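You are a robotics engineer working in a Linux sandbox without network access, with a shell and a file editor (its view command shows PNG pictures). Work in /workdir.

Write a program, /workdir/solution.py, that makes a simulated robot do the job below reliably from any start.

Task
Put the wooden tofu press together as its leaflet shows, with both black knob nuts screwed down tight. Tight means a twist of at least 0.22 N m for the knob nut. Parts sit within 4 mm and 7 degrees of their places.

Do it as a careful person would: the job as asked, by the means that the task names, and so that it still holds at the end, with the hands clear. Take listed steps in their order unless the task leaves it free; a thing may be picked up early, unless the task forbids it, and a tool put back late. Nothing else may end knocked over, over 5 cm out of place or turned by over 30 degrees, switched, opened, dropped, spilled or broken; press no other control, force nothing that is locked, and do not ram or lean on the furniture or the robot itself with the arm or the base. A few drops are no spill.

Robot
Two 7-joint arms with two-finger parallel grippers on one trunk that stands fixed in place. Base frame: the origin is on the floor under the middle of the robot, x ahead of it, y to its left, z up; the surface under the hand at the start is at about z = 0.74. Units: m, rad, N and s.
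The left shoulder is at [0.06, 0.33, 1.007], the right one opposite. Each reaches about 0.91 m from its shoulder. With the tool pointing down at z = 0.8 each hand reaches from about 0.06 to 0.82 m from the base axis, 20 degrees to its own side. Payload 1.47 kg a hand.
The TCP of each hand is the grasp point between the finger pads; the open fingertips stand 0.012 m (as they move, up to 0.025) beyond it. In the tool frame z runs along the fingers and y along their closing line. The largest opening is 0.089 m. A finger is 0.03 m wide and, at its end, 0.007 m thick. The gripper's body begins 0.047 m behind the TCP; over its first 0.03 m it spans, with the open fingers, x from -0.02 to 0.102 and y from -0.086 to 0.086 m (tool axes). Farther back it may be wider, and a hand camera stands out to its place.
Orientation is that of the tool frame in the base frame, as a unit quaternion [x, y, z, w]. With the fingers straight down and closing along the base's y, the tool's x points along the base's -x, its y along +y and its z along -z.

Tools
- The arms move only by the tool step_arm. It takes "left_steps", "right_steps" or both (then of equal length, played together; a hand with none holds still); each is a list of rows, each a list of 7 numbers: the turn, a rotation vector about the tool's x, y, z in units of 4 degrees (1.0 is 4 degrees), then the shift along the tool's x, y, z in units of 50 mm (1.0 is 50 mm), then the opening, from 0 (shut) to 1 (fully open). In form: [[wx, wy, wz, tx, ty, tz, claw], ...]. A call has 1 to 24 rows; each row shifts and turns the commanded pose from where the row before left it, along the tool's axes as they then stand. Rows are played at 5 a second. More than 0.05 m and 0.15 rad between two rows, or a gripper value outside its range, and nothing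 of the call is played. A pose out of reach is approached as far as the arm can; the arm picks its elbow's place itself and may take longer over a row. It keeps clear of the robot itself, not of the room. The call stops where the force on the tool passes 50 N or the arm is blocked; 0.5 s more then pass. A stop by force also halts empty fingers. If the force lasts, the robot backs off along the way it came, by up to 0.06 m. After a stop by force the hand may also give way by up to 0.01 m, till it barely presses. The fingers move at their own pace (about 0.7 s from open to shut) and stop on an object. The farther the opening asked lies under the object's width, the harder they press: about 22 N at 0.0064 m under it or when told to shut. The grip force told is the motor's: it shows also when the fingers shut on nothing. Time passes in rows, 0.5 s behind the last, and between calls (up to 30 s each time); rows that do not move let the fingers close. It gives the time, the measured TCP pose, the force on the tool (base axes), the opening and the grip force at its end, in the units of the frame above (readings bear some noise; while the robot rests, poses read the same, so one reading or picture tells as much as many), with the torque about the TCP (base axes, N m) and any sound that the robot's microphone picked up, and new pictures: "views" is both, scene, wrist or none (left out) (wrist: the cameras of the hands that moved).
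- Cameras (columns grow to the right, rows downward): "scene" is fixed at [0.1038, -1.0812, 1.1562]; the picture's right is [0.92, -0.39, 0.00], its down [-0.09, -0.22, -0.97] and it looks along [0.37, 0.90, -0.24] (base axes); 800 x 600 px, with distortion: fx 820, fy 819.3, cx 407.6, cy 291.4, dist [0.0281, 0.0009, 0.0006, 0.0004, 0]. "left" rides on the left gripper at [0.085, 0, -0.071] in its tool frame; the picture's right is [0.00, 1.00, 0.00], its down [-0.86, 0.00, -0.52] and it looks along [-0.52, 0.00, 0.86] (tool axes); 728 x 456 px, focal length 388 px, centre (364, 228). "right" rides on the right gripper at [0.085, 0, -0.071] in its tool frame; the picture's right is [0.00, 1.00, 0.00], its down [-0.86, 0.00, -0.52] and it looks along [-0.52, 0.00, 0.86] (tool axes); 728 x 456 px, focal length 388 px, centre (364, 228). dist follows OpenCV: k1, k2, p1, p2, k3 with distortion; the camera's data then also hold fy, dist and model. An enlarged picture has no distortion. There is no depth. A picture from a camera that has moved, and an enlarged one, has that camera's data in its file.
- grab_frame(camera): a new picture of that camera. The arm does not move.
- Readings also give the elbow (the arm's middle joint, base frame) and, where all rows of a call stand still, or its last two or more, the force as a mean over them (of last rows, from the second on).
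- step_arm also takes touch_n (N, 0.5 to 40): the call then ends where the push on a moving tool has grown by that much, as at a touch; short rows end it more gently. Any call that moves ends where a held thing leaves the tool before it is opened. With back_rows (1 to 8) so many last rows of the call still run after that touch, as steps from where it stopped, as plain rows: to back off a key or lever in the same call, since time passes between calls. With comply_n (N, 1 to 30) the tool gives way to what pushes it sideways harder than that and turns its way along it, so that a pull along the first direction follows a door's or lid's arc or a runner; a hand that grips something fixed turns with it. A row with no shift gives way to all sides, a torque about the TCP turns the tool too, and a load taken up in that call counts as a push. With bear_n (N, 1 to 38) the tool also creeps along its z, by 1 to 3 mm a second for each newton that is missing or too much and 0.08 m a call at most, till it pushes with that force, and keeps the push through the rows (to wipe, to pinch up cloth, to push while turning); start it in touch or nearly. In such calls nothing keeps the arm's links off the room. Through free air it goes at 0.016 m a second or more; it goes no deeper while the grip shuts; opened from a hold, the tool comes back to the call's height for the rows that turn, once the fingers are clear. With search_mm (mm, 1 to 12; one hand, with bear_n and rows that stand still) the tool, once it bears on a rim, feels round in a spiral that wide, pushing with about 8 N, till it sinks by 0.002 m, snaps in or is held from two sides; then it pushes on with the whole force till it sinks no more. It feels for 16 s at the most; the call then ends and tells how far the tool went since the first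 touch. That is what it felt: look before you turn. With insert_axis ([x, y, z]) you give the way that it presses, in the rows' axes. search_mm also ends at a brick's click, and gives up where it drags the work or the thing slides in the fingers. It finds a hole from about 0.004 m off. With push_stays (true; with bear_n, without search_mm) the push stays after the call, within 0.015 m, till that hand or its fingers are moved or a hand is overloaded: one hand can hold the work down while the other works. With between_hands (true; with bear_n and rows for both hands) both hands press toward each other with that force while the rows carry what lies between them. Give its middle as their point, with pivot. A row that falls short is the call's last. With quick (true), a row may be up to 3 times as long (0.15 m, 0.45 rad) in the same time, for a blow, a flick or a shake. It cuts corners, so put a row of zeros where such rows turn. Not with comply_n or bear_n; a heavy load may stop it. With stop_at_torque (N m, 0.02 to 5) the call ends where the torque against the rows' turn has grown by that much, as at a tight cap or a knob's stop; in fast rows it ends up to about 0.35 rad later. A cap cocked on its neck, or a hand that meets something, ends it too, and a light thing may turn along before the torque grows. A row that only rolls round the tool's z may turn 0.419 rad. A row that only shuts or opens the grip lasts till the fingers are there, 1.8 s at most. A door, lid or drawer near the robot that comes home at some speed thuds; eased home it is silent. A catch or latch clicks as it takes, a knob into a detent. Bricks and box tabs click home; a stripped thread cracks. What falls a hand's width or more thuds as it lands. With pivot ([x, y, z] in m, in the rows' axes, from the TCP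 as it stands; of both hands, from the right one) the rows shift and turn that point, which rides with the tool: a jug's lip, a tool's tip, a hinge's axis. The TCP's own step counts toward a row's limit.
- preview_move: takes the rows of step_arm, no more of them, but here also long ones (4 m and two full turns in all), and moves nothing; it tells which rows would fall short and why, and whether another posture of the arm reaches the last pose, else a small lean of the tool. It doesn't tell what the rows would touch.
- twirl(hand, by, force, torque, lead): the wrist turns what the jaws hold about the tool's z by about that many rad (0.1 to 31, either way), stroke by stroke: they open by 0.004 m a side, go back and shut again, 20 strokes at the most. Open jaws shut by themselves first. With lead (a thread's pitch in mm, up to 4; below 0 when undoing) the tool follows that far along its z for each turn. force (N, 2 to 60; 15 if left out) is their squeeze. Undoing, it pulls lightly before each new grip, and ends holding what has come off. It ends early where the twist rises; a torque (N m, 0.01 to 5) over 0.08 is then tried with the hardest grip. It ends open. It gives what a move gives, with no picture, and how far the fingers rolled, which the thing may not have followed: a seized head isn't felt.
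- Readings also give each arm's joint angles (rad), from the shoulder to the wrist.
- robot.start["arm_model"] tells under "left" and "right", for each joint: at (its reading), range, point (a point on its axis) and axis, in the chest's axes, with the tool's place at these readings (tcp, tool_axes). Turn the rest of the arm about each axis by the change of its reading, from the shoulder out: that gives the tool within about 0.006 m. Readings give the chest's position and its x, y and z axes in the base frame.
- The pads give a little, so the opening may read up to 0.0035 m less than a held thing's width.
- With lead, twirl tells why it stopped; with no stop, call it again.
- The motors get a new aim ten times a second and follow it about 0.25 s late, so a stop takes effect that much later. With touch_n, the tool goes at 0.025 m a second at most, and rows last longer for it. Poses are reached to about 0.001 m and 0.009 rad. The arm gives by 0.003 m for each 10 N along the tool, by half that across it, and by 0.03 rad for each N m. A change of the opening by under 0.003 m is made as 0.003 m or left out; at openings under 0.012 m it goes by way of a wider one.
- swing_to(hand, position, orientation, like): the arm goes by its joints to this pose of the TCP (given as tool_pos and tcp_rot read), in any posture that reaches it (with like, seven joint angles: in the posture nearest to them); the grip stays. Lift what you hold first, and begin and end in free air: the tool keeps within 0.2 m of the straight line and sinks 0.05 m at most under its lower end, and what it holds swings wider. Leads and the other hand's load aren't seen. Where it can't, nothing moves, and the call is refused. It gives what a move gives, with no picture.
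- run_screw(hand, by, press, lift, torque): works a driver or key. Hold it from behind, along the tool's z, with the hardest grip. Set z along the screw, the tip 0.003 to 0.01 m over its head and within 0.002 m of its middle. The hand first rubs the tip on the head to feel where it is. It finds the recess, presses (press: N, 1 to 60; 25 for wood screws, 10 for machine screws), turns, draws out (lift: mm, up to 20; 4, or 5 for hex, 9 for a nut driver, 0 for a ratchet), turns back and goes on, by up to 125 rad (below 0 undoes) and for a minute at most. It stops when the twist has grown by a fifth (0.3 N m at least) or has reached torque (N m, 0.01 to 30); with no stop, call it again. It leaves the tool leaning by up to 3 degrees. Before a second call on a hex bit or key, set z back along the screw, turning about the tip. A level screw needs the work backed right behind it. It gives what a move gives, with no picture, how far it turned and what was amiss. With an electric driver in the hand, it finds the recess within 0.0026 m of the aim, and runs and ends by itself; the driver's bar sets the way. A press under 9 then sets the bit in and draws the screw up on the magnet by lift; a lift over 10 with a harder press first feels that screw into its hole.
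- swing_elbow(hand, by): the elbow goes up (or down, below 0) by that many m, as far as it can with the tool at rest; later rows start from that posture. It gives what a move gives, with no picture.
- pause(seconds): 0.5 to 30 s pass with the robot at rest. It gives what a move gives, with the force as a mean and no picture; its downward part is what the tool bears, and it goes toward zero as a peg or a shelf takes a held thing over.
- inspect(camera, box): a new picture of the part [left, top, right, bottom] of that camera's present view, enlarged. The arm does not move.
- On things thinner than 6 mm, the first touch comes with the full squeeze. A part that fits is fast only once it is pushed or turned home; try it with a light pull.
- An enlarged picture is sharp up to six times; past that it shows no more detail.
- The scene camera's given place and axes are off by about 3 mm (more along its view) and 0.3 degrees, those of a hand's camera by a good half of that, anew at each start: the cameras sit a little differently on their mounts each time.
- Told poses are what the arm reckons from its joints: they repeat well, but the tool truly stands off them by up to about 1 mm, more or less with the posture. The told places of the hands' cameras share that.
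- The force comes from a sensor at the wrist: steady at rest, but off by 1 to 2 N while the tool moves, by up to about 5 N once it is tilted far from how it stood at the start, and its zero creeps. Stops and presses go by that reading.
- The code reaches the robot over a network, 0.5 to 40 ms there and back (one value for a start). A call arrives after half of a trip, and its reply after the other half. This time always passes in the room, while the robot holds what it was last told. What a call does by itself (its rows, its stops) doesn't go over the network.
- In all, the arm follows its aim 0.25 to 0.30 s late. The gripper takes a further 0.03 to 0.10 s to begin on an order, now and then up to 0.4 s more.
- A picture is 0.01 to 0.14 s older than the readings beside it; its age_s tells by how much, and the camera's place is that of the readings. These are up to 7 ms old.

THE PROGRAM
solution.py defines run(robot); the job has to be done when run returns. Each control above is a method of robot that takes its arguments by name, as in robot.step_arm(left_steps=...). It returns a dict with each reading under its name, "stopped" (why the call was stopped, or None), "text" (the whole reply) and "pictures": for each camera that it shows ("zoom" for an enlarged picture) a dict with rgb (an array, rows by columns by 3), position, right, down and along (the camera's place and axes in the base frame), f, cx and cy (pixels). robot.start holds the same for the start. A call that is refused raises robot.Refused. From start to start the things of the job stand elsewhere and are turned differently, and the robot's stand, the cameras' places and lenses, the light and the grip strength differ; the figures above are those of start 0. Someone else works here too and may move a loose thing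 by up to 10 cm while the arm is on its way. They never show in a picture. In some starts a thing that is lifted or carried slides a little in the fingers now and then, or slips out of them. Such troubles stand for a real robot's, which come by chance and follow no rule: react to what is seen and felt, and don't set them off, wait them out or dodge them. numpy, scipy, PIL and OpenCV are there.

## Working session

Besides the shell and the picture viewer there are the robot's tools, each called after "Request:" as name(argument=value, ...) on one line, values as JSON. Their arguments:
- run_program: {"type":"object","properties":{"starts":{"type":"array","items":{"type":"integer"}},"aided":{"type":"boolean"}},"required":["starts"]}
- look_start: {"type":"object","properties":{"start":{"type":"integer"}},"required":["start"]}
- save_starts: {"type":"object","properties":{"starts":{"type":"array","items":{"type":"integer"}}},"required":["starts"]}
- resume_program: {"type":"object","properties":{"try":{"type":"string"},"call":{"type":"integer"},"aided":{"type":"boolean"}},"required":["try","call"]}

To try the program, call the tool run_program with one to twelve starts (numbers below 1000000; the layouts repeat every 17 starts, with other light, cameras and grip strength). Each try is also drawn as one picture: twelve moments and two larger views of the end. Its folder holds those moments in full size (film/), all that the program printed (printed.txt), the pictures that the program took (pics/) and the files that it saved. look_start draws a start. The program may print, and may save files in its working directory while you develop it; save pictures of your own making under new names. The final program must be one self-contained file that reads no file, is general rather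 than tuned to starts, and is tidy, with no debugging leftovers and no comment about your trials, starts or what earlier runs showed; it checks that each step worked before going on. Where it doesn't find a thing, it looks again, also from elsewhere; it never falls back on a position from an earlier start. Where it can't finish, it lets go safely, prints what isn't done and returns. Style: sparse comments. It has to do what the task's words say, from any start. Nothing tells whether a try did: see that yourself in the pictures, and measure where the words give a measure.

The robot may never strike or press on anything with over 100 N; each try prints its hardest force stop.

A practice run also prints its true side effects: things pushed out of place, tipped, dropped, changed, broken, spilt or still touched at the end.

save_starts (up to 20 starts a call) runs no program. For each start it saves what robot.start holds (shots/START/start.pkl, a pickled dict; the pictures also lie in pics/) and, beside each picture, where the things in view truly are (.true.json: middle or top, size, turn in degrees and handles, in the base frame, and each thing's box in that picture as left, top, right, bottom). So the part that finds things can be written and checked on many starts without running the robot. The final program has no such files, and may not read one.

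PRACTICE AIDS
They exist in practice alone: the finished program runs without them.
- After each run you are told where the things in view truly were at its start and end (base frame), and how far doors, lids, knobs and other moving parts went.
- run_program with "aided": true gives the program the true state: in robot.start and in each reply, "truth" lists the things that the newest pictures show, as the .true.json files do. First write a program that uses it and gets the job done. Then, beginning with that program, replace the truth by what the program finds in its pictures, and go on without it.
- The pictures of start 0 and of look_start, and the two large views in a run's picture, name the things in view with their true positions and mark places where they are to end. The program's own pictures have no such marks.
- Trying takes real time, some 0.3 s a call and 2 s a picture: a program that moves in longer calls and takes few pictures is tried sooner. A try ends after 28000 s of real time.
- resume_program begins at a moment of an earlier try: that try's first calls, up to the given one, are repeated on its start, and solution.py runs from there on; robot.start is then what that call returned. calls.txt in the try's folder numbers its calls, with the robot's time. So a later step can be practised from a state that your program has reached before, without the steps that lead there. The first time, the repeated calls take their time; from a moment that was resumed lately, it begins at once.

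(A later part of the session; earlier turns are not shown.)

```bash
cd /workdir; cat src/c_fit.py src/d_find.py
```

```text
# ---------------------------------------------------------------- fitting shapes to pictures

MOUNT = pose((0.085, 0, -0.071), np.array([(0, 1, 0), (-0.85617, 0, -0.51669), (-0.51669, 0, 0.85617)]).T)
WIDTH, HEIGHT = 728, 456
Fit = namedtuple('Fit', 'T score seen')


class View:
    """A picture from a hand's camera."""

    def __init__(self, picture, hand):
        self.hand, self.rgb = hand, picture['rgb']
        self.f, self.centre = picture['f'], np.array([picture['cx'] - 0.5, picture['cy'] - 0.5])
        U, _, Vt = np.linalg.svd(np.stack([picture['right'], picture['down'], picture['along']], 1))
        self.tool = pose(picture['position'], U @ Vt) @ inv(MOUNT)
        self.fingers = fingers_shape(round(hand.gap, 3))
        self.blurs = {}

    @property
    def camera(self):
        return self.tool @ self.hand.camera_fix @ MOUNT

    def from_tool(self):
        """The same picture with the tool's frame for the world."""
        view = copy.copy(self)
        view.tool = np.eye(4)
        return view

    def project(self, points):
        local = apply(inv(self.camera), points)
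        depth = np.maximum(local[..., 2], 0.01)
        return self.centre + self.f * local[..., :2] / depth[..., None], depth

    def table_points(self):
        """Where each pixel's ray meets the table."""
        pixels = np.moveaxis(np.indices(self.rgb.shape[:2])[::-1], 0, -1)
        rays = np.dstack([(pixels - self.centre) / self.f, np.ones(self.rgb.shape[:2])]) @ self.camera[:3, :3].T
        return self.camera[:3, 3] + rays * (self.camera[2, 3] - TABLE) / np.maximum(-rays[..., 2:], 0.01)

    def blurred(self, sigma):
        sigma = 2 ** (round(2 * np.log2(max(sigma, 1))) / 2)
        if sigma not in self.blurs:
            self.blurs[sigma] = cv2.GaussianBlur(np.log(self.rgb.astype(np.float32) + 25), (0, 0), sigma)
        return self.blurs[sigma], sigma

    def shows(self, points, others=()):
        pixels, _ = self.project(points)
        shown = np.all((pixels > 3) & (pixels < np.array(self.rgb.shape[1::-1]) - 4), 1)
        for shape, T, grown in [(self.fingers, self.tool, 1.5 * MM)] + [(s, T, -0.3 * MM) for s, T in others]:
            local = inv(T)
            shown[shown] = ~shape.hides(apply(local, self.camera[:3, 3]), apply(local, points[shown]), grown)
        return shown


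def sample(image, pixels):
    pixels = np.asarray(pixels, np.float32)
    return cv2.remap(image, pixels[..., 0], pixels[..., 1], cv2.INTER_LINEAR, borderMode=cv2.BORDER_REPLICATE)


def visible_edges(view, shape, T, others):
    points, tangents = shape.edges(apply(inv(T), view.camera[:3, 3]))
    shown = view.shows(apply(T, points), [(shape, T), *others])
    return points[shown], tangents[shown]


def edge_matches(view, T, points, tangents, reach, sharp):
    """Colour steps within reach of each edge point: offsets, strengths and how a nudge of T changes them."""
    pixels, depth = view.project(apply(T, points))
    along = (view.project(apply(T, points + 1e-4 * tangents))[0] - pixels) / 1e-4
    scale = view.f / depth
    keep = norm(along, axis=1) > 0.25 * scale
    if not keep.any():
        return None
    points, pixels, along, scale = points[keep], pixels[keep], unit(along[keep]), scale[keep]
    normal = along[:, ::-1] * (1, -1)
    span, n = np.maximum(reach * scale, 3), 32 if sharp else 16
    image, sigma = view.blurred(1 if sharp else np.median(span) / 7)
    steps = np.arange(-n, n + 1) / n
    line = pixels[:, None] + normal[:, None] * (span[:, None] * steps)[..., None]
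    colour = sum(sample(image, line + (along * k * 0.5 * MM * scale[:, None])[:, None]) for k in (-1, 0, 1)) / 3
    slope = norm(colour[:, 2:] - colour[:, :-2], axis=2) * (0.5 * n * max(sigma, 1.3) / span)[:, None]
    before, here, after = slope[:, :-2], slope[:, 1:-1], slope[:, 2:]
    peak = (here > before) & (here >= after)
    part = np.where(peak, 0.5 * (before - after) / np.minimum(before - 2 * here + after, -1e-9), 0)
    offsets = (steps[2:-2] + part / n) * (span / scale)[:, None]
    strengths = peak * here ** 2 / (here ** 2 + 0.04 ** 2)
    best = np.argsort(-strengths, axis=1)[:, :6]
    moves = [view.project(apply(T @ nudge(1e-5 * e), points))[0] - pixels for e in np.eye(6)]
    rates = np.stack([(move * normal).sum(1) / scale for move in moves], 1) / 1e-5
    return np.take_along_axis(offsets, best, 1), np.take_along_axis(strengths, best, 1), rates, 1 / scale


def fit(shape, T, views, others, loose, reaches=(5, 2.5, 1.2), scan=0, guess=None):
    """The pose near T that lays the shape's edges on those in the pictures.

    loose: spread of T in its own axes. reaches: how far each round looks for edges, in mm. scan: a further round
    tries shifts of up to so many mm, which tells the shape's edges from others that run beside them.
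    """
    start, loose, T = T, np.array(loose), T if guess is None else guess
    rounds = [(reach, False) for reach in reaches] + [(scan, True), (0.7, False), (0.35, False)] * (scan > 0)
    for reach, wide in rounds:
        reach *= MM
        found = [edge_matches(v, T, *visible_edges(v, shape, T, others), reach, wide) for v in views]
        found = [f for f in found if f is not None]
        if not found:
            return Fit(start, 0.0, 0)
        offsets, strengths, rates, pixel = map(np.concatenate, zip(*found))
        rates = rates * loose
        so_far = np.r_[(inv(start) @ T)[:3, 3], turn_vector(start[:3, :3].T @ T[:3, :3])] / loose
        tries, sigmas = np.zeros((1, 6)), reach * np.array([0.6, 0.5, 0.4, 0.3, 0.25, 0.2, 0.2])
        if wide:
            ways = np.vstack([np.linalg.svd(rates.T @ rates)[2], np.eye(6)])
            ways /= np.abs(ways @ rates.T).max(1, keepdims=True) + 1e-9
            tries = np.vstack([tries, *(ways * by for by in np.arange(0.25 * MM - reach, reach, 0.5 * MM))])
            tries, sigmas = tries[norm(tries + so_far, axis=1) < norm(so_far) + 5], np.array([0.4, 0.3, 0.2, 0.2]) * MM
        for sigma in sigmas:
            sigma = np.maximum(sigma, 0.6 * pixel)
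            w = strengths * np.exp(-0.5 * np.square((offsets - (tries @ rates.T)[..., None]) / sigma[:, None]))
            total = w.sum(2)
            target = (w * offsets).sum(2) / (total + 1e-9)
            trust = total / (total + 0.3) / (2 * sigma) ** 2
            weight = rates.T @ (rates * trust[..., None]) + np.eye(6)
            tries = np.linalg.solve(weight, ((trust * target) @ rates - so_far)[..., None])[..., 0]
        best = tries[np.argmax(np.log(w.max(2) + 0.3).sum(1) / 4 - np.square(tries + so_far).sum(1) / 2)]
        T = T @ nudge(best * loose)
    near = np.abs(offsets - (rates @ best)[:, None]) < np.maximum(reach / 2, 0.8 * pixel)[:, None]
    return Fit(T, float((strengths * near).max(1).mean()), len(offsets))
# ---------------------------------------------------------------- searching the table

class Grid:
    """A patch of the table, seen from straight above: rows along x, columns along y."""

    def __init__(self, x0, x1, y0, y1, step=2 * MM):
        self.corner, self.step = np.array([x0, y0]), step
        self.size = (int((x1 - x0) / step), int((y1 - y0) / step))

    def points(self, z):
        xy = np.moveaxis(np.indices(self.size), 0, -1) * self.step + self.corner
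        return np.dstack([xy, np.full(self.size, z)])

    def cells(self, points):
        cells = np.rint((points[..., :2] - self.corner) / self.step).astype(int)
        return np.clip(cells[..., 0], 0, self.size[0] - 1), np.clip(cells[..., 1], 0, self.size[1] - 1)

    def fill(self, cells, points, value):
        outline = np.rint((points[:, 1::-1] - self.corner[::-1]) / self.step * 8).astype(np.int32)
        cv2.fillConvexPoly(cells, cv2.convexHull(outline), value, shift=3)

    def warp(self, view, z, others=(), grown=0):
        """The picture laid on the level z, and where it holds."""
        pixels, depth = view.project(self.points(z))
        image = view.blurred(0.5 * self.step * view.f / np.median(depth))[0]
        covered = cover(view, [(view.fingers, view.tool)], 14 * view.f / 388) | cover(view, others, grown)
        covered[:2], covered[-2:], covered[:, :2], covered[:, -2:] = 1, 1, 1, 1
        return sample(image, pixels), (sample(covered, pixels) == 0) & (depth > 0.02)


def cover(view, shapes, grown):
    mask = np.zeros(view.rgb.shape[:2], np.uint8)
    for shape, T in shapes:
        for corners in shape.corners:
            outline = cv2.convexHull(view.project(apply(T, corners))[0].clip(-9999, 9999).astype(np.int32))
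            cv2.fillConvexPoly(mask, outline, 1)
            cv2.polylines(mask, [outline], True, 1, int(2 * grown) + 1)
    return mask


WORK = Grid(0.24, 1.0, -0.54, 0.62)


def tints(colours):
    r, g, b = np.moveaxis(colours, -1, 0)
    return np.stack([r - b, g - (r + b) / 2, (r + g + b) / 3], -1)


def table_tint(views):
    """The table's colour in one camera: the commonest near-grey on its top."""
    patch = Grid(0.38, 0.76, -0.33, 0.42, 0.01)
    seen = np.vstack([tints(image[valid]) for image, valid in (patch.warp(v, TABLE) for v in views)])
    seen = seen[np.abs(seen[:, 0]) < 0.2]
    return np.median(seen[norm(seen[:, :2] - np.median(seen[:, :2], 0), axis=1) < 0.05], 0)


def likeness(tint, colour):
    widths = (0.17, 0.05, 0.45) if colour[0] > 0.1 else (0.09, 0.05, 0.4)
    return bell((tint - colour) / widths).astype(np.float32)


def top_points(shape, T):
    """Points on the shape's upper skin that lie clear of its edges."""
    eye = apply(inv(T), T[:3, 3] + 2 * Z)
    points = shape.skin[~shape.hides(eye, shape.skin + 0.5 * MM * unit(eye), 0.2 * MM)]
    clear = norm(points[:, None] - shape.edges(eye)[0][None], axis=2).min(1) > 1.2 * MM
    return apply(T, points[clear])


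def colour_match(kind, T, views, others):
    found, top = [0.0], top_points(kind.shape, T)
    for view in views:
        points = top[view.shows(top, [(kind.shape, T), *others])]
        if len(points) > 0.3 * len(top):
            tint = tints(sample(view.blurred(1)[0], view.project(points)[0][None])[0]) - view.hand.table_tint
            found.append(likeness(tint, kind.colour).mean())
    return float(np.mean(sorted(found)[len(found) // 2:]))


def bare_round(shape, T, views, others):
    """The share of the shape's surroundings that is bare table or a green holder."""
    found = [0.0]
    for view in views:
        scale = view.f / view.project(T[:3, 3])[1]
        ring = cover(view, [(shape, T)], 8 * MM * scale) > cover(view, [(shape, T)], 3 * MM * scale)
        if ring.sum() > 200:
            ring &= cover(view, [(view.fingers, view.tool), *others], 3) == 0
            red, green, _ = (tints(view.blurred(1)[0][ring]) - view.hand.table_tint).T
            found += list((np.abs(red) < 0.16) & (np.abs(green) < 0.05) | (red < 0.05) & (green > 0.05))
    return float(np.mean(found))


class Search:
    """Slides a shape's level edges over the pictures, laid on the heights of those edges."""

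    def __init__(self, views, grid, others=()):
        self.views, self.grid, self.others, self.levels = views, grid, others, {}
        self.padded = [fft.next_fast_len(n + 70) for n in grid.size]

    def level(self, z):
        key = round(z / (2 * MM))
        if key not in self.levels:
            edges, count, seen = 0, 0, []
            for view in self.views:
                image, valid = self.grid.warp(view, key * 2 * MM, self.others, 1)
                valid = ndimage.binary_erosion(valid)
                slope = np.gradient(image, axis=0) + 1j * np.gradient(image, axis=1)
                edges = edges + valid * np.square(slope).sum(2) / (np.square(np.abs(slope)).sum(2) + 0.06 ** 2)
                count = count + valid
                seen.append((tints(image) - view.hand.table_tint, valid))
            count = count + 0.3
            self.levels[key] = fft.fft2((edges / count).astype(np.complex64), self.padded), seen, count
        return self.levels[key]

    def spectrum(self, points, values):
        plane = np.zeros(self.padded, np.complex64)
        at = points[:, :2] / self.grid.step
        low = np.floor(at).astype(int)
        for corner in itertools.product((0, 1), repeat=2):
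            share = np.prod(1 - np.abs(at - low - corner), 1)
            np.add.at(plane, tuple(((low + corner) % self.padded).T), values * share)
        return np.conj(fft.fft2(plane))

    def best(self, kind, rest, yaws, count):
        """The likeliest poses among rest, turned by one of the yaws and slid along the table."""
        eye = apply(inv(rest), rest[:3, 3] + 2 * Z)
        points, tangents = kind.shape.edges(eye)
        shown = ~kind.shape.hides(eye, points, -0.05 * MM)
        points, tangents = apply(rest, points[shown]), tangents[shown] @ rest[:3, :3].T
        left = np.abs(tangents[:, 2]) < 0.3
        layers = []
        while left.any() and len(layers) < (1 if kind.colour else 3):
            near = (np.abs(points[:, 2, None] - points[:, 2]) < 2 * MM) & left
            layers.append(near[np.argmax(left * near.sum(1) * (1 + 20 * (points[:, 2] - rest[2, 3])))])
            left &= ~layers[-1]
        levels = [self.level(points[layer, 2].mean()) for layer in layers]
        if kind.colour:
            face = top_points(kind.shape, rest)
            face = face[face[:, 2] > points[layers[0], 2].mean() - 3 * MM]
            _, seen, number = levels[0]
            colour = fft.fft2(sum(likeness(tint, kind.colour) * valid for tint, valid in seen) / number, self.padded)
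        top, top_yaw = np.full(self.grid.size, -1.0), np.zeros(self.grid.size)
        for yaw in yaws:
            R = turn(Z * yaw)
            along = tangents @ R.T
            across = -np.square(along[:, 0] + 1j * along[:, 1]) / np.sum(layers)
            total = sum(level[0] * self.spectrum(points[k] @ R.T, across[k]) for level, k in zip(levels, layers))
            if kind.colour and len(face):
                total = total + 0.5 * colour * self.spectrum(face @ R.T, 1 / len(face))
            score = fft.ifft2(total).real[:self.grid.size[0], :self.grid.size[1]]
            top_yaw[score > top] = yaw
            top = np.maximum(top, score)
        peaks = np.argwhere(top == ndimage.maximum_filter(top, 9))
        peaks = peaks[np.argsort(-top[tuple(peaks.T)])[:count]]
        return [(top[i, j], flat_pose(*(self.grid.corner + self.grid.step * np.array([i, j])), top_yaw[i, j], 0) @ rest)
                for i, j in peaks]


def yaw_range(kind, upright=True):
    size, whole = np.abs(kind.shape.points[:, :3 - upright]).max(), 2 * np.pi / (kind.folds if upright else 2)
    return np.linspace(0, whole, 1 if kind.round and upright else int(whole * size / (4 * MM)) + 2, endpoint=False)


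class Evidence:
    """How well each place over a patch of the table agrees with a part's colour in the pictures."""

    def __init__(self, kind, views, grid, scene):
        self.kind, self.corner, self.step = kind, np.r_[grid.corner, TABLE - 2.5 * grid.step], grid.step
        levels = np.arange(self.corner[2], TABLE + 0.19, grid.step)
        points = (grid.points(0)[:, :, None] + np.outer(levels, Z)).reshape(grid.size[0], -1, 3)
        total = sum(sample(self.votes(view, scene), view.project(points)[0]) for view in views)
        score = (total[..., 0] / (total[..., 1] + 0.5)).reshape(*grid.size, -1)
        score[levels < scene.heights().top[MAP.cells(grid.points(0))][..., None] - 3 * MM] = -3
        self.score = np.pad(ndimage.gaussian_filter(score, 0.6)[1:-1, 1:-1, 1:-1], 1, constant_values=-3)

    def votes(self, view, scene):
        """For each pixel: how it speaks for the part, and how much it counts. Known things may hide the part."""
        tint = (tints(view.blurred(1.4)[0]) - view.hand.table_tint).astype(np.float32)
        counts = (cover(view, [(view.fingers, view.tool), *scene.leaflet], 8) == 0) * 1.0
        counts *= scene.bare[MAP.cells(view.table_points())]
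        counts[:2], counts[-2:], counts[:, :2], counts[:, -2:] = 0, 0, 0, 0
        other, hidden = np.full(counts.shape, 0.03), np.zeros(counts.shape, bool)
        for thing in scene.things:
            known = cover(view, [(thing.kind.shape, thing.T)], 2) > 0
            other[known] += 1.5 * likeness(tint[known], thing.kind.colour)
            hidden |= known
        grey = counts * ~hidden * bell(tint[..., :2] / 0.04) + 1e-3
        shade = cv2.blur(cv2.blur(np.dstack([grey * tint[..., 2], grey]), (101, 101)), (61, 61))
        tint[..., 2] -= shade[..., 0] / shade[..., 1]
        part = likeness(tint, self.kind.colour)
        other += 3 * bell(tint[..., :2] / (0.03, 0.02)) * bell(tint[..., 2:] / np.where(tint[..., 2:] > 0, 0.12, 0.25))
        vote = (part - other) / (part + other)
        counts[hidden] *= 0.4
        return np.dstack([counts * np.where(vote > 0, vote, np.where(hidden, 0.3, 1.5) * vote), counts]).astype(np.float32)

    def rate(self, poses):
        """Mean agreement a little under the part's skin, for poses of its middle."""
        skin = self.kind.shape.skin - self.kind.middle
        points = spread(poses, skin[::len(skin) // 130 + 1] * (1 - 3 * MM / np.abs(skin).max(0)))
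        cells = np.clip(np.rint((points - self.corner) / self.step).astype(int), 0, np.array(self.score.shape) - 1)
        return self.score[tuple(np.moveaxis(cells, -1, 0))].mean(1)

    def likely(self, count, distinct):
        """Scores and poses that differ by distinct (m, rad), the best first; found by climbing from chance poses."""
        chance, kind, n = np.random.default_rng(0), self.kind, 4000
        odds = np.maximum(self.score.ravel().astype(float), 0.01) ** 3
        cells = np.unravel_index(chance.choice(len(odds), n, p=odds / odds.sum()), self.score.shape)
        square = Rotation.create_group('O')[chance.integers(24, size=n)].as_matrix()
        slant = chance.normal(size=(n, 3)) * np.where(np.arange(n)[:, None] % 2, (0.4, 0.4, 0), 0)
        spins = Rotation.from_rotvec(np.outer(chance.uniform(0, 2 * np.pi, n), Z)) * Rotation.from_rotvec(slant)
        poses = np.tile(np.eye(4), (n, 1, 1))
        poses[:, :3, :3], poses[:, :3, 3] = spins.as_matrix() @ square, np.transpose(cells) * self.step + self.corner
        scores = self.rate(poses)
        for k, size in enumerate(np.geomspace(1, 0.12, 150)):
            jumps = chance.normal(size=(len(poses), 6)) * size * (chance.random((len(poses), 6)) < 0.5)
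            tried = poses.copy()
            tried[:, :3, :3] = Rotation.from_rotvec(0.3 * jumps[:, 3:]).as_matrix() @ poses[:, :3, :3]
            tried[:, :3, 3] += 12 * MM * jumps[:, :3]
            rated = self.rate(tried)
            poses[rated > scores], scores = tried[rated > scores], np.maximum(rated, scores)
            if k in (10, 25, 50):
                kept = np.argsort(-scores)[:len(poses) // 2]
                poses, scores = poses[kept], scores[kept]
        found = []
        for k in np.argsort(-scores):
            axes = slice(2, 3) if kind.folds > 2 else slice(0, 3)
            if len(found) < count and all(
                    norm(poses[k, :3, 3] - T[:3, 3]) > distinct[0]
                    or np.abs(poses[k, :3, :3].T @ T[:3, :3]).diagonal()[axes].min() < np.cos(distinct[1])
                    for _, T in found):
                found.append((scores[k], poses[k]))
        return [(score, T @ pose(-kind.middle)) for score, T in found]
```

```bash
cd /workdir; cat src/e_hand.py src/f_plan.py
```

```text
# ---------------------------------------------------------------- the arms

WIDEST, LIFT, GUARD = 0.0887, 32 * MM, 10
WRIST_BACK, WRIST_OFFSET, REACH, ROLL, STEEPEST = 0.2468, 0.076, 0.642, 2.7, 56 * DEG


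class Hand:
    def __init__(self, robot, side):
        self.robot, self.side, start = robot, side, robot.start
        model = start['arm_model'][side]
        self.shoulder = np.array(start['chest position']) + np.array(model['point'][0]) @ np.array(start['chest axes'])
        self.outward = np.sign(model['point'][0][1])
        self.spin = np.sign(np.dot(model['axis'][6], model['tool_axes'][2]))
        self.camera_fix, self.bias, self.table_tint = np.eye(4), np.zeros(3), np.zeros(3)
        self.opening, self.load, self.grip, self.parked = WIDEST, None, None, True
        self.read(start)

    def read(self, reply):
        told = {key[len(self.side) + 1:]: value for key, value in reply.items() if key.startswith(self.side)}
        self.T = pose(told['tool_pos'] + self.bias, Rotation.from_quat(told['tcp_rot']).as_matrix())
        self.gap, self.joints = told['finger_gap'], told['joint angles']
        self.force, self.torque = np.array(told.get('mean force', told['force'])), np.array(told['ft_torque'])

    def wrist(self, T):
        """For tool poses: the wrist as seen from the shoulder, the way that it offsets the tool, and the roll."""
        ahead, camera = T[..., :3, 2], T[..., :3, 0]
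        back = T[..., :3, 3] - WRIST_BACK * ahead - self.shoulder
        out = unit(back * (1, 1, 0))
        out = unit(out - dot(out, ahead)[..., None] * ahead)
        return back - WRIST_OFFSET * out, out, np.arctan2(dot(np.cross(out, camera), ahead), dot(out, camera))

    def strain(self, T):
        """How awkward tool poses are for this arm; infinite where it can't take them."""
        wrist, _, roll = self.wrist(T)
        reach, tilt = norm(wrist, axis=-1), np.arccos(np.clip(-T[..., 2, 2], -1, 1))
        cost = (np.square(tilt / (30 * DEG)) + np.square(np.maximum(reach - 0.6, 0) / 0.028)
                + np.square(np.maximum(np.abs(roll) - 2, 0) / 0.5) + np.square(np.maximum(0.3 - reach, 0) / 0.05))
        across = np.maximum(-self.outward * T[..., 1, 3] - 0.1, 0)
        able = (reach < REACH) & (np.abs(roll) < ROLL) & (tilt < STEEPEST)
        return np.where(able, cost + np.square(across / 0.15), np.inf)

    def within_reach(self, T):
        wrist = self.wrist(T)[0]
        over = norm(wrist[:2]) - np.sqrt(max(REACH ** 2 - wrist[2] ** 2, 0.01))
        return shifted(T, -max(over, 0) * unit(wrist * (1, 1, 0)))

    def crossing(self, goal, height, inward):
        """Level way from above the tool to above goal; the last joint never turns past its end."""
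        joint = self.spin * self.joints[6]
        roll = joint + wrap(self.wrist(self.T)[2] - joint)
        spin = self.wrist(goal)[2] - roll
        shift, tip = goal[:3, 3] - self.T[:3, 3], goal[:3, 2] - self.T[:3, 2]
        n = int(max((norm(shift[:2]) + 2 * inward) / 0.015, (abs(spin) + norm(tip)) / 0.08)) + 2
        way = []
        for s in np.linspace(0, 1, n):
            T = np.eye(4)
            T[:3, 3] = (self.T[:3, 3] + s * shift) * (1, 1, 0) + height * Z - inward * min(1, 4 * s, 4 - 4 * s) * X
            T[:3, 2] = unit(self.T[:3, 2] + s * tip)
            T[:3, 0] = turn(T[:3, 2] * (roll + s * spin)) @ self.wrist(T)[1]
            T[:3, 1] = np.cross(T[:3, 2], T[:3, 0])
            way.append(self.within_reach(T))
        return way

    def skin(self):
        """Points on the hand and its load, in the tool's axes."""
        gaps = [round(gap, 2) for gap in (self.gap, self.gap if self.load else self.opening)]
        skin = hand_shape(min(gaps), max(gaps)).skin[::2]
        return np.vstack([skin, apply(inv(self.grip.T), self.load.kind.shape.skin[::2])]) if self.load else skin

    def unload(self):
        thing, self.load = self.load, None
        thing.T = self.T @ inv(self.grip.T)
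        return thing

    def play(self, poses, **options):
        """Leads the tool through the poses. Gives why it stopped, or None."""
        steps = [inv(A) @ B for A, B in zip([self.T, *poses], poses)]
        rows = [[*map(float, np.r_[turn_vector(S[:3, :3]) / (4 * DEG), S[:3, 3] / 0.05, self.opening / WIDEST])]
                for S in steps]
        for k in range(0, len(rows), 24):
            reply = self.robot.step_arm(**{self.side + '_steps': rows[k:k + 24]}, **options)
            self.read(reply)
            if self.load and self.gap < self.grip.width - 5 * MM:
                thing = self.unload()
                thing.lost = True
                raise Lost(f'the {thing.kind.name} slipped out of the fingers')
            if reply['stopped']:
                return reply['stopped']
        return None

    def follow(self, way, slack=1, **options):
        poses = [self.T]
        for T, after in zip(way, way[1:] + [None]):
            if after is None or np.greater(apart(poses[-1], after), (0.032, 0.11)).any():
                poses += between(poses[-1], T, 0.04, 0.13)
        stopped = self.play(poses[1:], **options)
        if np.greater(apart(self.T, way[-1]), (slack * 5 * MM, slack * 2 * DEG)).any():
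            raise Trouble(f'the {self.side} arm did not get through ({stopped})')

    def go(self, T):
        self.follow([T], touch_n=GUARD)

    def feel(self, by, force=5, step=2 * MM):
        """Shifts the tool slowly until it touches something. Gives whether it did."""
        return self.play(between(self.T, shifted(self.T, by), step), touch_n=force) is not None

    def open(self, opening):
        self.opening = float(np.clip(opening, 0, WIDEST))
        self.play([self.T])

    def close_on(self, width):
        """Squeezes as hard as the fingers can. Gives whether they hold something that wide."""
        self.open(width - 14 * MM)
        return -4 * MM < self.gap - width < 2.5 * MM

    def rise(self, by):
        self.play(between(self.T, self.within_reach(shifted(self.T, by * Z)), 8 * MM))

    def release(self):
        self.unload()
        self.open(self.grip.gap)
        self.rise(LIFT)

    def straighten(self):
        """Brings the elbow back into the upright plane through shoulder and wrist, with the tool at rest."""
        if abs(self.joints[2]) > 0.4:
            with suppress(self.robot.Refused):
                self.read(self.robot.swing_elbow(hand=self.side, by=0.3))
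        q = self.joints
        if abs(q[2]) > 0.4 and (abs(q[1]) * q[2] ** 2 < 0.1 or self.T[2, 3] > 1.03):
            wrist = self.wrist(self.T)[0]
            pitch = np.interp(norm(wrist), (0.35, 0.64), (-0.3, 0.6))
            with suppress(self.robot.Refused):
                self.read(self.robot.swing_to(
                    hand=self.side, position=(self.T[:3, 3] - self.bias).tolist(),
                    orientation=Rotation.from_matrix(self.T[:3, :3]).as_quat().tolist(),
                    like=[float(angle) for angle in (np.arctan2(wrist[1], wrist[0]), pitch, 0, q[3], 0, *q[5:])]))

    def rest(self, seconds=0.5):
        self.read(self.robot.pause(seconds=seconds))

    def look(self):
        self.rest()
        view = View(self.robot.grab_frame(camera=self.side)['pictures'][self.side], self)
        self.bias = self.bias + view.tool[:3, 3] - self.T[:3, 3]
        self.T = view.tool
        return view

    def close_ups(self, view):
        """Enlarged pictures of the strip between the fingers, where the view shows the load."""
        held = view.tool @ inv(self.grip.T)
        rows = view.project(apply(held, visible_edges(view, self.load.kind.shape, held, ())[0]))[0][:, 1]
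        tops = np.arange(max(rows.min(initial=HEIGHT) - 30, 0), rows.max(initial=0) + 10, HEIGHT // 3)
        boxes = [[WIDTH // 3, top, 2 * WIDTH // 3, top + HEIGHT // 3] for top in
                 sorted({int(min(top, HEIGHT - HEIGHT // 3)) for top in tops})]
        return [View(self.robot.inspect(camera=self.side, box=box)['pictures']['zoom'], self) for box in boxes]

    def facing(self, point, distance, tilt=0.0, roll=0.0):
        """The tool's pose that has the point a little above the middle of the picture, clear of the fingers."""
        out = point - self.shoulder
        R = turn(Z * np.arctan2(out[1], out[0])) @ turn(-Y * tilt) @ np.diag([1.0, -1, -1]) @ turn(Z * roll)
        return pose(point - R @ apply(MOUNT, distance * unit(np.array([0, -0.15, 1]))), R)


# ---------------------------------------------------------------- planning grips and ways

MAP = Grid(0.1, 1.1, -0.75, 0.8)
MARGINS = ((2, 2), (4, 3), (8, 4), (14, 5))  # mm sideways and downward
MARGIN_COSTS = np.array([np.inf, 5, 1.6, 0.5, 0])
CLUTTER_HEIGHT, HOVER, PLAY = 34 * MM, 10 * MM, 6 * MM
SIXTH = np.pi / 3
Grip = namedtuple('Grip', 'T width gap cost')
Plan = namedtuple('Plan', 'cost hand grip start lean goal')


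class Heights:
    """How high things stand on each place of the table, grown by each of the margins."""

    def __init__(self, shapes, clutter):
        self.top = np.full(MAP.size, TABLE, np.float32)
        for corners in sorted((apply(T, c) for shape, T in shapes for c in shape.corners), key=lambda c: c[:, 2].max()):
            MAP.fill(self.top, corners, corners[:, 2].max())
        self.grown = np.stack([cv2.dilate(self.top, cv2.getStructuringElement(cv2.MORPH_ELLIPSE, (wide + 1,) * 2))
                               + high * MM for wide, high in MARGINS], -1)
        self.clutter = TABLE + CLUTTER_HEIGHT * clutter

    def cost(self, points):
        """How tight the room is round the points; infinite where they would hit something."""
        cells = MAP.cells(points)
        clear = (points[..., 2, None] > self.grown[cells]).all(-2).sum(-1)
        return MARGIN_COSTS[clear] + 4 * (points[..., 2] < self.clutter[cells]).any(-1)

    def lack(self, points, margin):
        """How far the points would have to rise to be clear."""
        cells = MAP.cells(points)
        return (np.maximum(self.grown[(*cells, margin)], self.clutter[cells] * (margin == -1)) - points[:, 2]).max()


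@lru_cache(None)
def grips(kind):
    """Ways to take a part: the tool's pose in the part's axes, and how poor a hold that is."""
    pad = np.array(list(itertools.product(np.arange(-14, 15, 2), [0], np.arange(-33, 0, 2)))) * MM
    ends = kind.middle + kind.half * np.array(list(itertools.product((-1, 1), repeat=3)))
    found = []
    for pinch, sign, entry, way in itertools.product(kind.pinches, (-1, 1), (X, Y, Z), (-1, 1)):
        if entry @ pinch or (sign < 0 and kind.folds > 1 and not pinch[2]):
            continue
        width, side = round(2 * kind.half @ pinch, 4), np.abs(np.cross(pinch, entry))
        face = kind.half * (1 - pinch) + pinch
        if kind.folds > 2:
            face[:2] = np.where(pinch[:2], 1, (2.5 if kind.round else 4.5) * MM)
        deepest, room = 2 * kind.half @ entry, face @ side
        depths = [d * MM for d in (7, 10, 13, 18, 24, 32) if d * MM < deepest + 2 * MM]
        shifts = [s * MM for s in (0, 6, -6, 14, -14, 22, -22, 32, -32, 46, -46, 60, -60) if abs(s) * MM < room + 4 * MM]
        sinks = [(tilt, depth, depth) for tilt in np.arange(-55, 56, 5) * DEG for depth in depths]
        if deepest < 20 * MM:  # only a corner of the pads finds room on a thin part
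            sinks += [(tilt, deepest - spare - 15 * MM * abs(np.sin(tilt)), deepest - spare)
                      for tilt in np.arange(-55, 56, 5) * DEG for spare in (2.3 * MM, 4.3 * MM) if abs(tilt) > 0.1]
        for (tilt, depth, bite), shift in itertools.product(sinks, shifts):
            ahead = way * entry * np.cos(tilt) + side * np.sin(tilt)
            R = np.stack([np.cross(sign * pinch, ahead), sign * pinch, ahead], 1)
            tip = way * entry * (depth - deepest / 2) + side * shift
            touched = (np.abs(tip + pad @ R.T) <= face).all(1)
            if touched.sum() < 8:
                continue
            patch = pad[touched]
            centre = patch.mean(0)
            T = pose(kind.middle + tip - finger_tip(width) * ahead, R)
            unseen = max(((ends - T[:3, 3]) @ R[:, 0]).max() - 0.078, 0)
            cost = (np.square(6 * MM / norm(patch - centre, axis=1).mean()) + np.square(centre[0] / (7 * MM))
                    + np.square((tip + R @ centre) @ side / (55 * MM)) + np.square(9 * MM / bite)
                    + min(unseen / (3 * MM), 6))
            found.append(Grip(T, width, min(width + 2 * PLAY, WIDEST), cost))
    return found


def leaned(T, lean):
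    """The tool's pose leaned sideways about its fingertips."""
    return swung(T, apply(T, 0.02 * Z), unit(np.cross(T[:3, 1], Z)) * lean)


def way_up(T):
    """The steepest direction along the pads."""
    return unit(Z - T[..., 2, 1, None] * T[..., :3, 1])


def best_plan(kind, T, goals, rise, heights, hands, avoided, bound=np.inf):
    """The best grip that takes a part from pose T to one of the goals, coming down on that from so high."""
    if not goals:
        return None
    choices = grips(kind)
    G, own = np.array([g.T for g in choices]), np.array([g.cost for g in choices])
    starts = np.array([T @ twin for twin in kind.twins])
    goals, best = np.array(goals), Plan(bound, *[None] * 5)

    def strains(hand, poses, up):
        high = poses.copy()
        high[..., :3, 3] += up
        cost = np.maximum(hand.strain(poses), hand.strain(high)) + np.square(poses[..., 2, 1] / 0.4)
        for other, failed in avoided:
            near = norm(poses[..., :3, 3] - failed[:3, 3], axis=-1) < 0.04
            cost += 3 * ((other is hand) & near & ((poses[..., :3, :3] * failed[:3, :3]).sum((-1, -2)) > 2.85))
        return cost

    def cheapest(costs, poses, skin, most):
        found, left = (most, None), np.flatnonzero(costs < most)
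        for least, k in sorted(zip(costs[left] + heights.cost(spread(poses[left], skin[::23])), left)):
            if least >= found[0]:
                break
            found = min(found, (costs[k] + heights.cost(apply(poses[k], skin)), k), key=first)
        return found

    usable = np.flatnonzero(((starts[:, 2, :3] @ G[:, :3, 2].T).min(0) < -np.cos(STEEPEST))
                            & ((goals[:, 2, :3] @ G[:, :3, 2].T).min(0) < -np.cos(STEEPEST)))
    if not len(usable):
        return None
    taking, leaving = starts @ G[usable, None], goals @ G[usable, None]
    for hand in hands:
        leave = strains(hand, leaving, rise * Z)
        for lean, extra in ((0, 0), (4, 3), (-4, 3), (7, 5), (-7, 5)):
            tilt = Rotation.from_rotvec(unit(np.cross(taking[..., :3, 1], Z)).reshape(-1, 3) * lean * DEG)
            tilt = tilt.as_matrix().reshape(taking.shape[:2] + (3, 3))
            poses = taking.copy()
            poses[..., :3, :3] = tilt @ taking[..., :3, :3]
            poses[..., :3, 3] += 0.02 * (taking[..., :3, 2] - poses[..., :3, 2])
            take = strains(hand, poses, LIFT * way_up(poses)) + extra
            least = own[usable] + take.min(1) + leave.min(1)
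            for i in np.argsort(least):
                if least[i] >= best.cost:
                    break
                grip = choices[usable[i]]
                shape = hand_shape(grip.width, grip.gap)
                there, a = cheapest(take[i], poses[i], shape.skin, best.cost - grip.cost - leave[i].min())
                if a is None:
                    continue
                here, b = cheapest(leave[i], leaving[i], shape.skin, best.cost - grip.cost - there)
                if b is not None and not shape.holds(apply(inv(grip.T), kind.shape.skin), 1.5 * MM):
                    best = Plan(grip.cost + there + here, hand, grip, starts[a], lean * DEG, goals[b])
    return best if best.hand else None


def best_strokes(T, heights, hands):
    """Hand and grip for turning the nut at T, and the angles about its rod between which that hand can go."""
    angles, best = np.arange(24) * 15, (np.inf, None)
    for grip in grips(NUT):
        tip = apply(grip.T, finger_tip(grip.width) * Z)
        if grip.T[1, 1] < 0.9 or grip.T[2, 2] > -np.cos(41 * DEG) or abs(tip[0]) > MM or grip.cost > best[0]:
            continue
        poses = np.array([T @ about(Z, angle) @ grip.T for angle in angles])
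        room = [heights.cost(apply(P, hand_shape(grip.width, grip.gap).skin)) for P in poses]
        for hand, sixths in itertools.product(hands, (1, 2, 3, 4)):
            costs = hand.strain(poses) + room
            worst = np.max([np.roll(costs, -k) for k in range(4 * sixths + 1)], 0) + grip.cost + 4 / sixths
            if worst.min() < best[0]:
                low = yaw_of(T) + angles[worst.argmin()] * DEG
                best = (worst.min(), (hand, grip, low, low + sixths * SIXTH))
    if best[1] is None:
        raise Trouble('neither hand can turn the knob nut')
    return best[1]


def best_way(hand, goal, heights):
    """Up, across and down to goal, as low as leaves room for the hand and its load."""
    skin = hand.skin()
    low, best = max(hand.T[2, 3], goal[2, 3]), (np.inf, None)
    for inward in (0, 0.07, 0.15):
        height = low
        while height + inward / 2 < min(best[0], 1.25):
            across = hand.crossing(goal, height, inward)
            lack = max(heights.lack(apply(T, skin), -1) for T in across) + 12 * MM
            if lack > MM:
                height += max(min(lack, 0.04), 5 * MM)
                continue
            up, down = ([hand.within_reach(shifted(T, z * Z)) for z in np.arange(0.01, height - T[2, 3], 0.01)]
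                        for T in (hand.T, goal))
            if all(heights.lack(apply(T, skin), 0) < 0 for T in down[2:]):
                close = any(heights.lack(apply(T, skin), 0) > 0 for T in up[2:])
                way = [up + across[:1], across[1:], down[::-1] + [goal]]
                best = min(best, (height + inward / 2 + 0.1 * close, way), key=first)
            break
    if best[1] is None:
        raise Trouble(f'no free way for the {hand.side} hand')
    return best[1]
```

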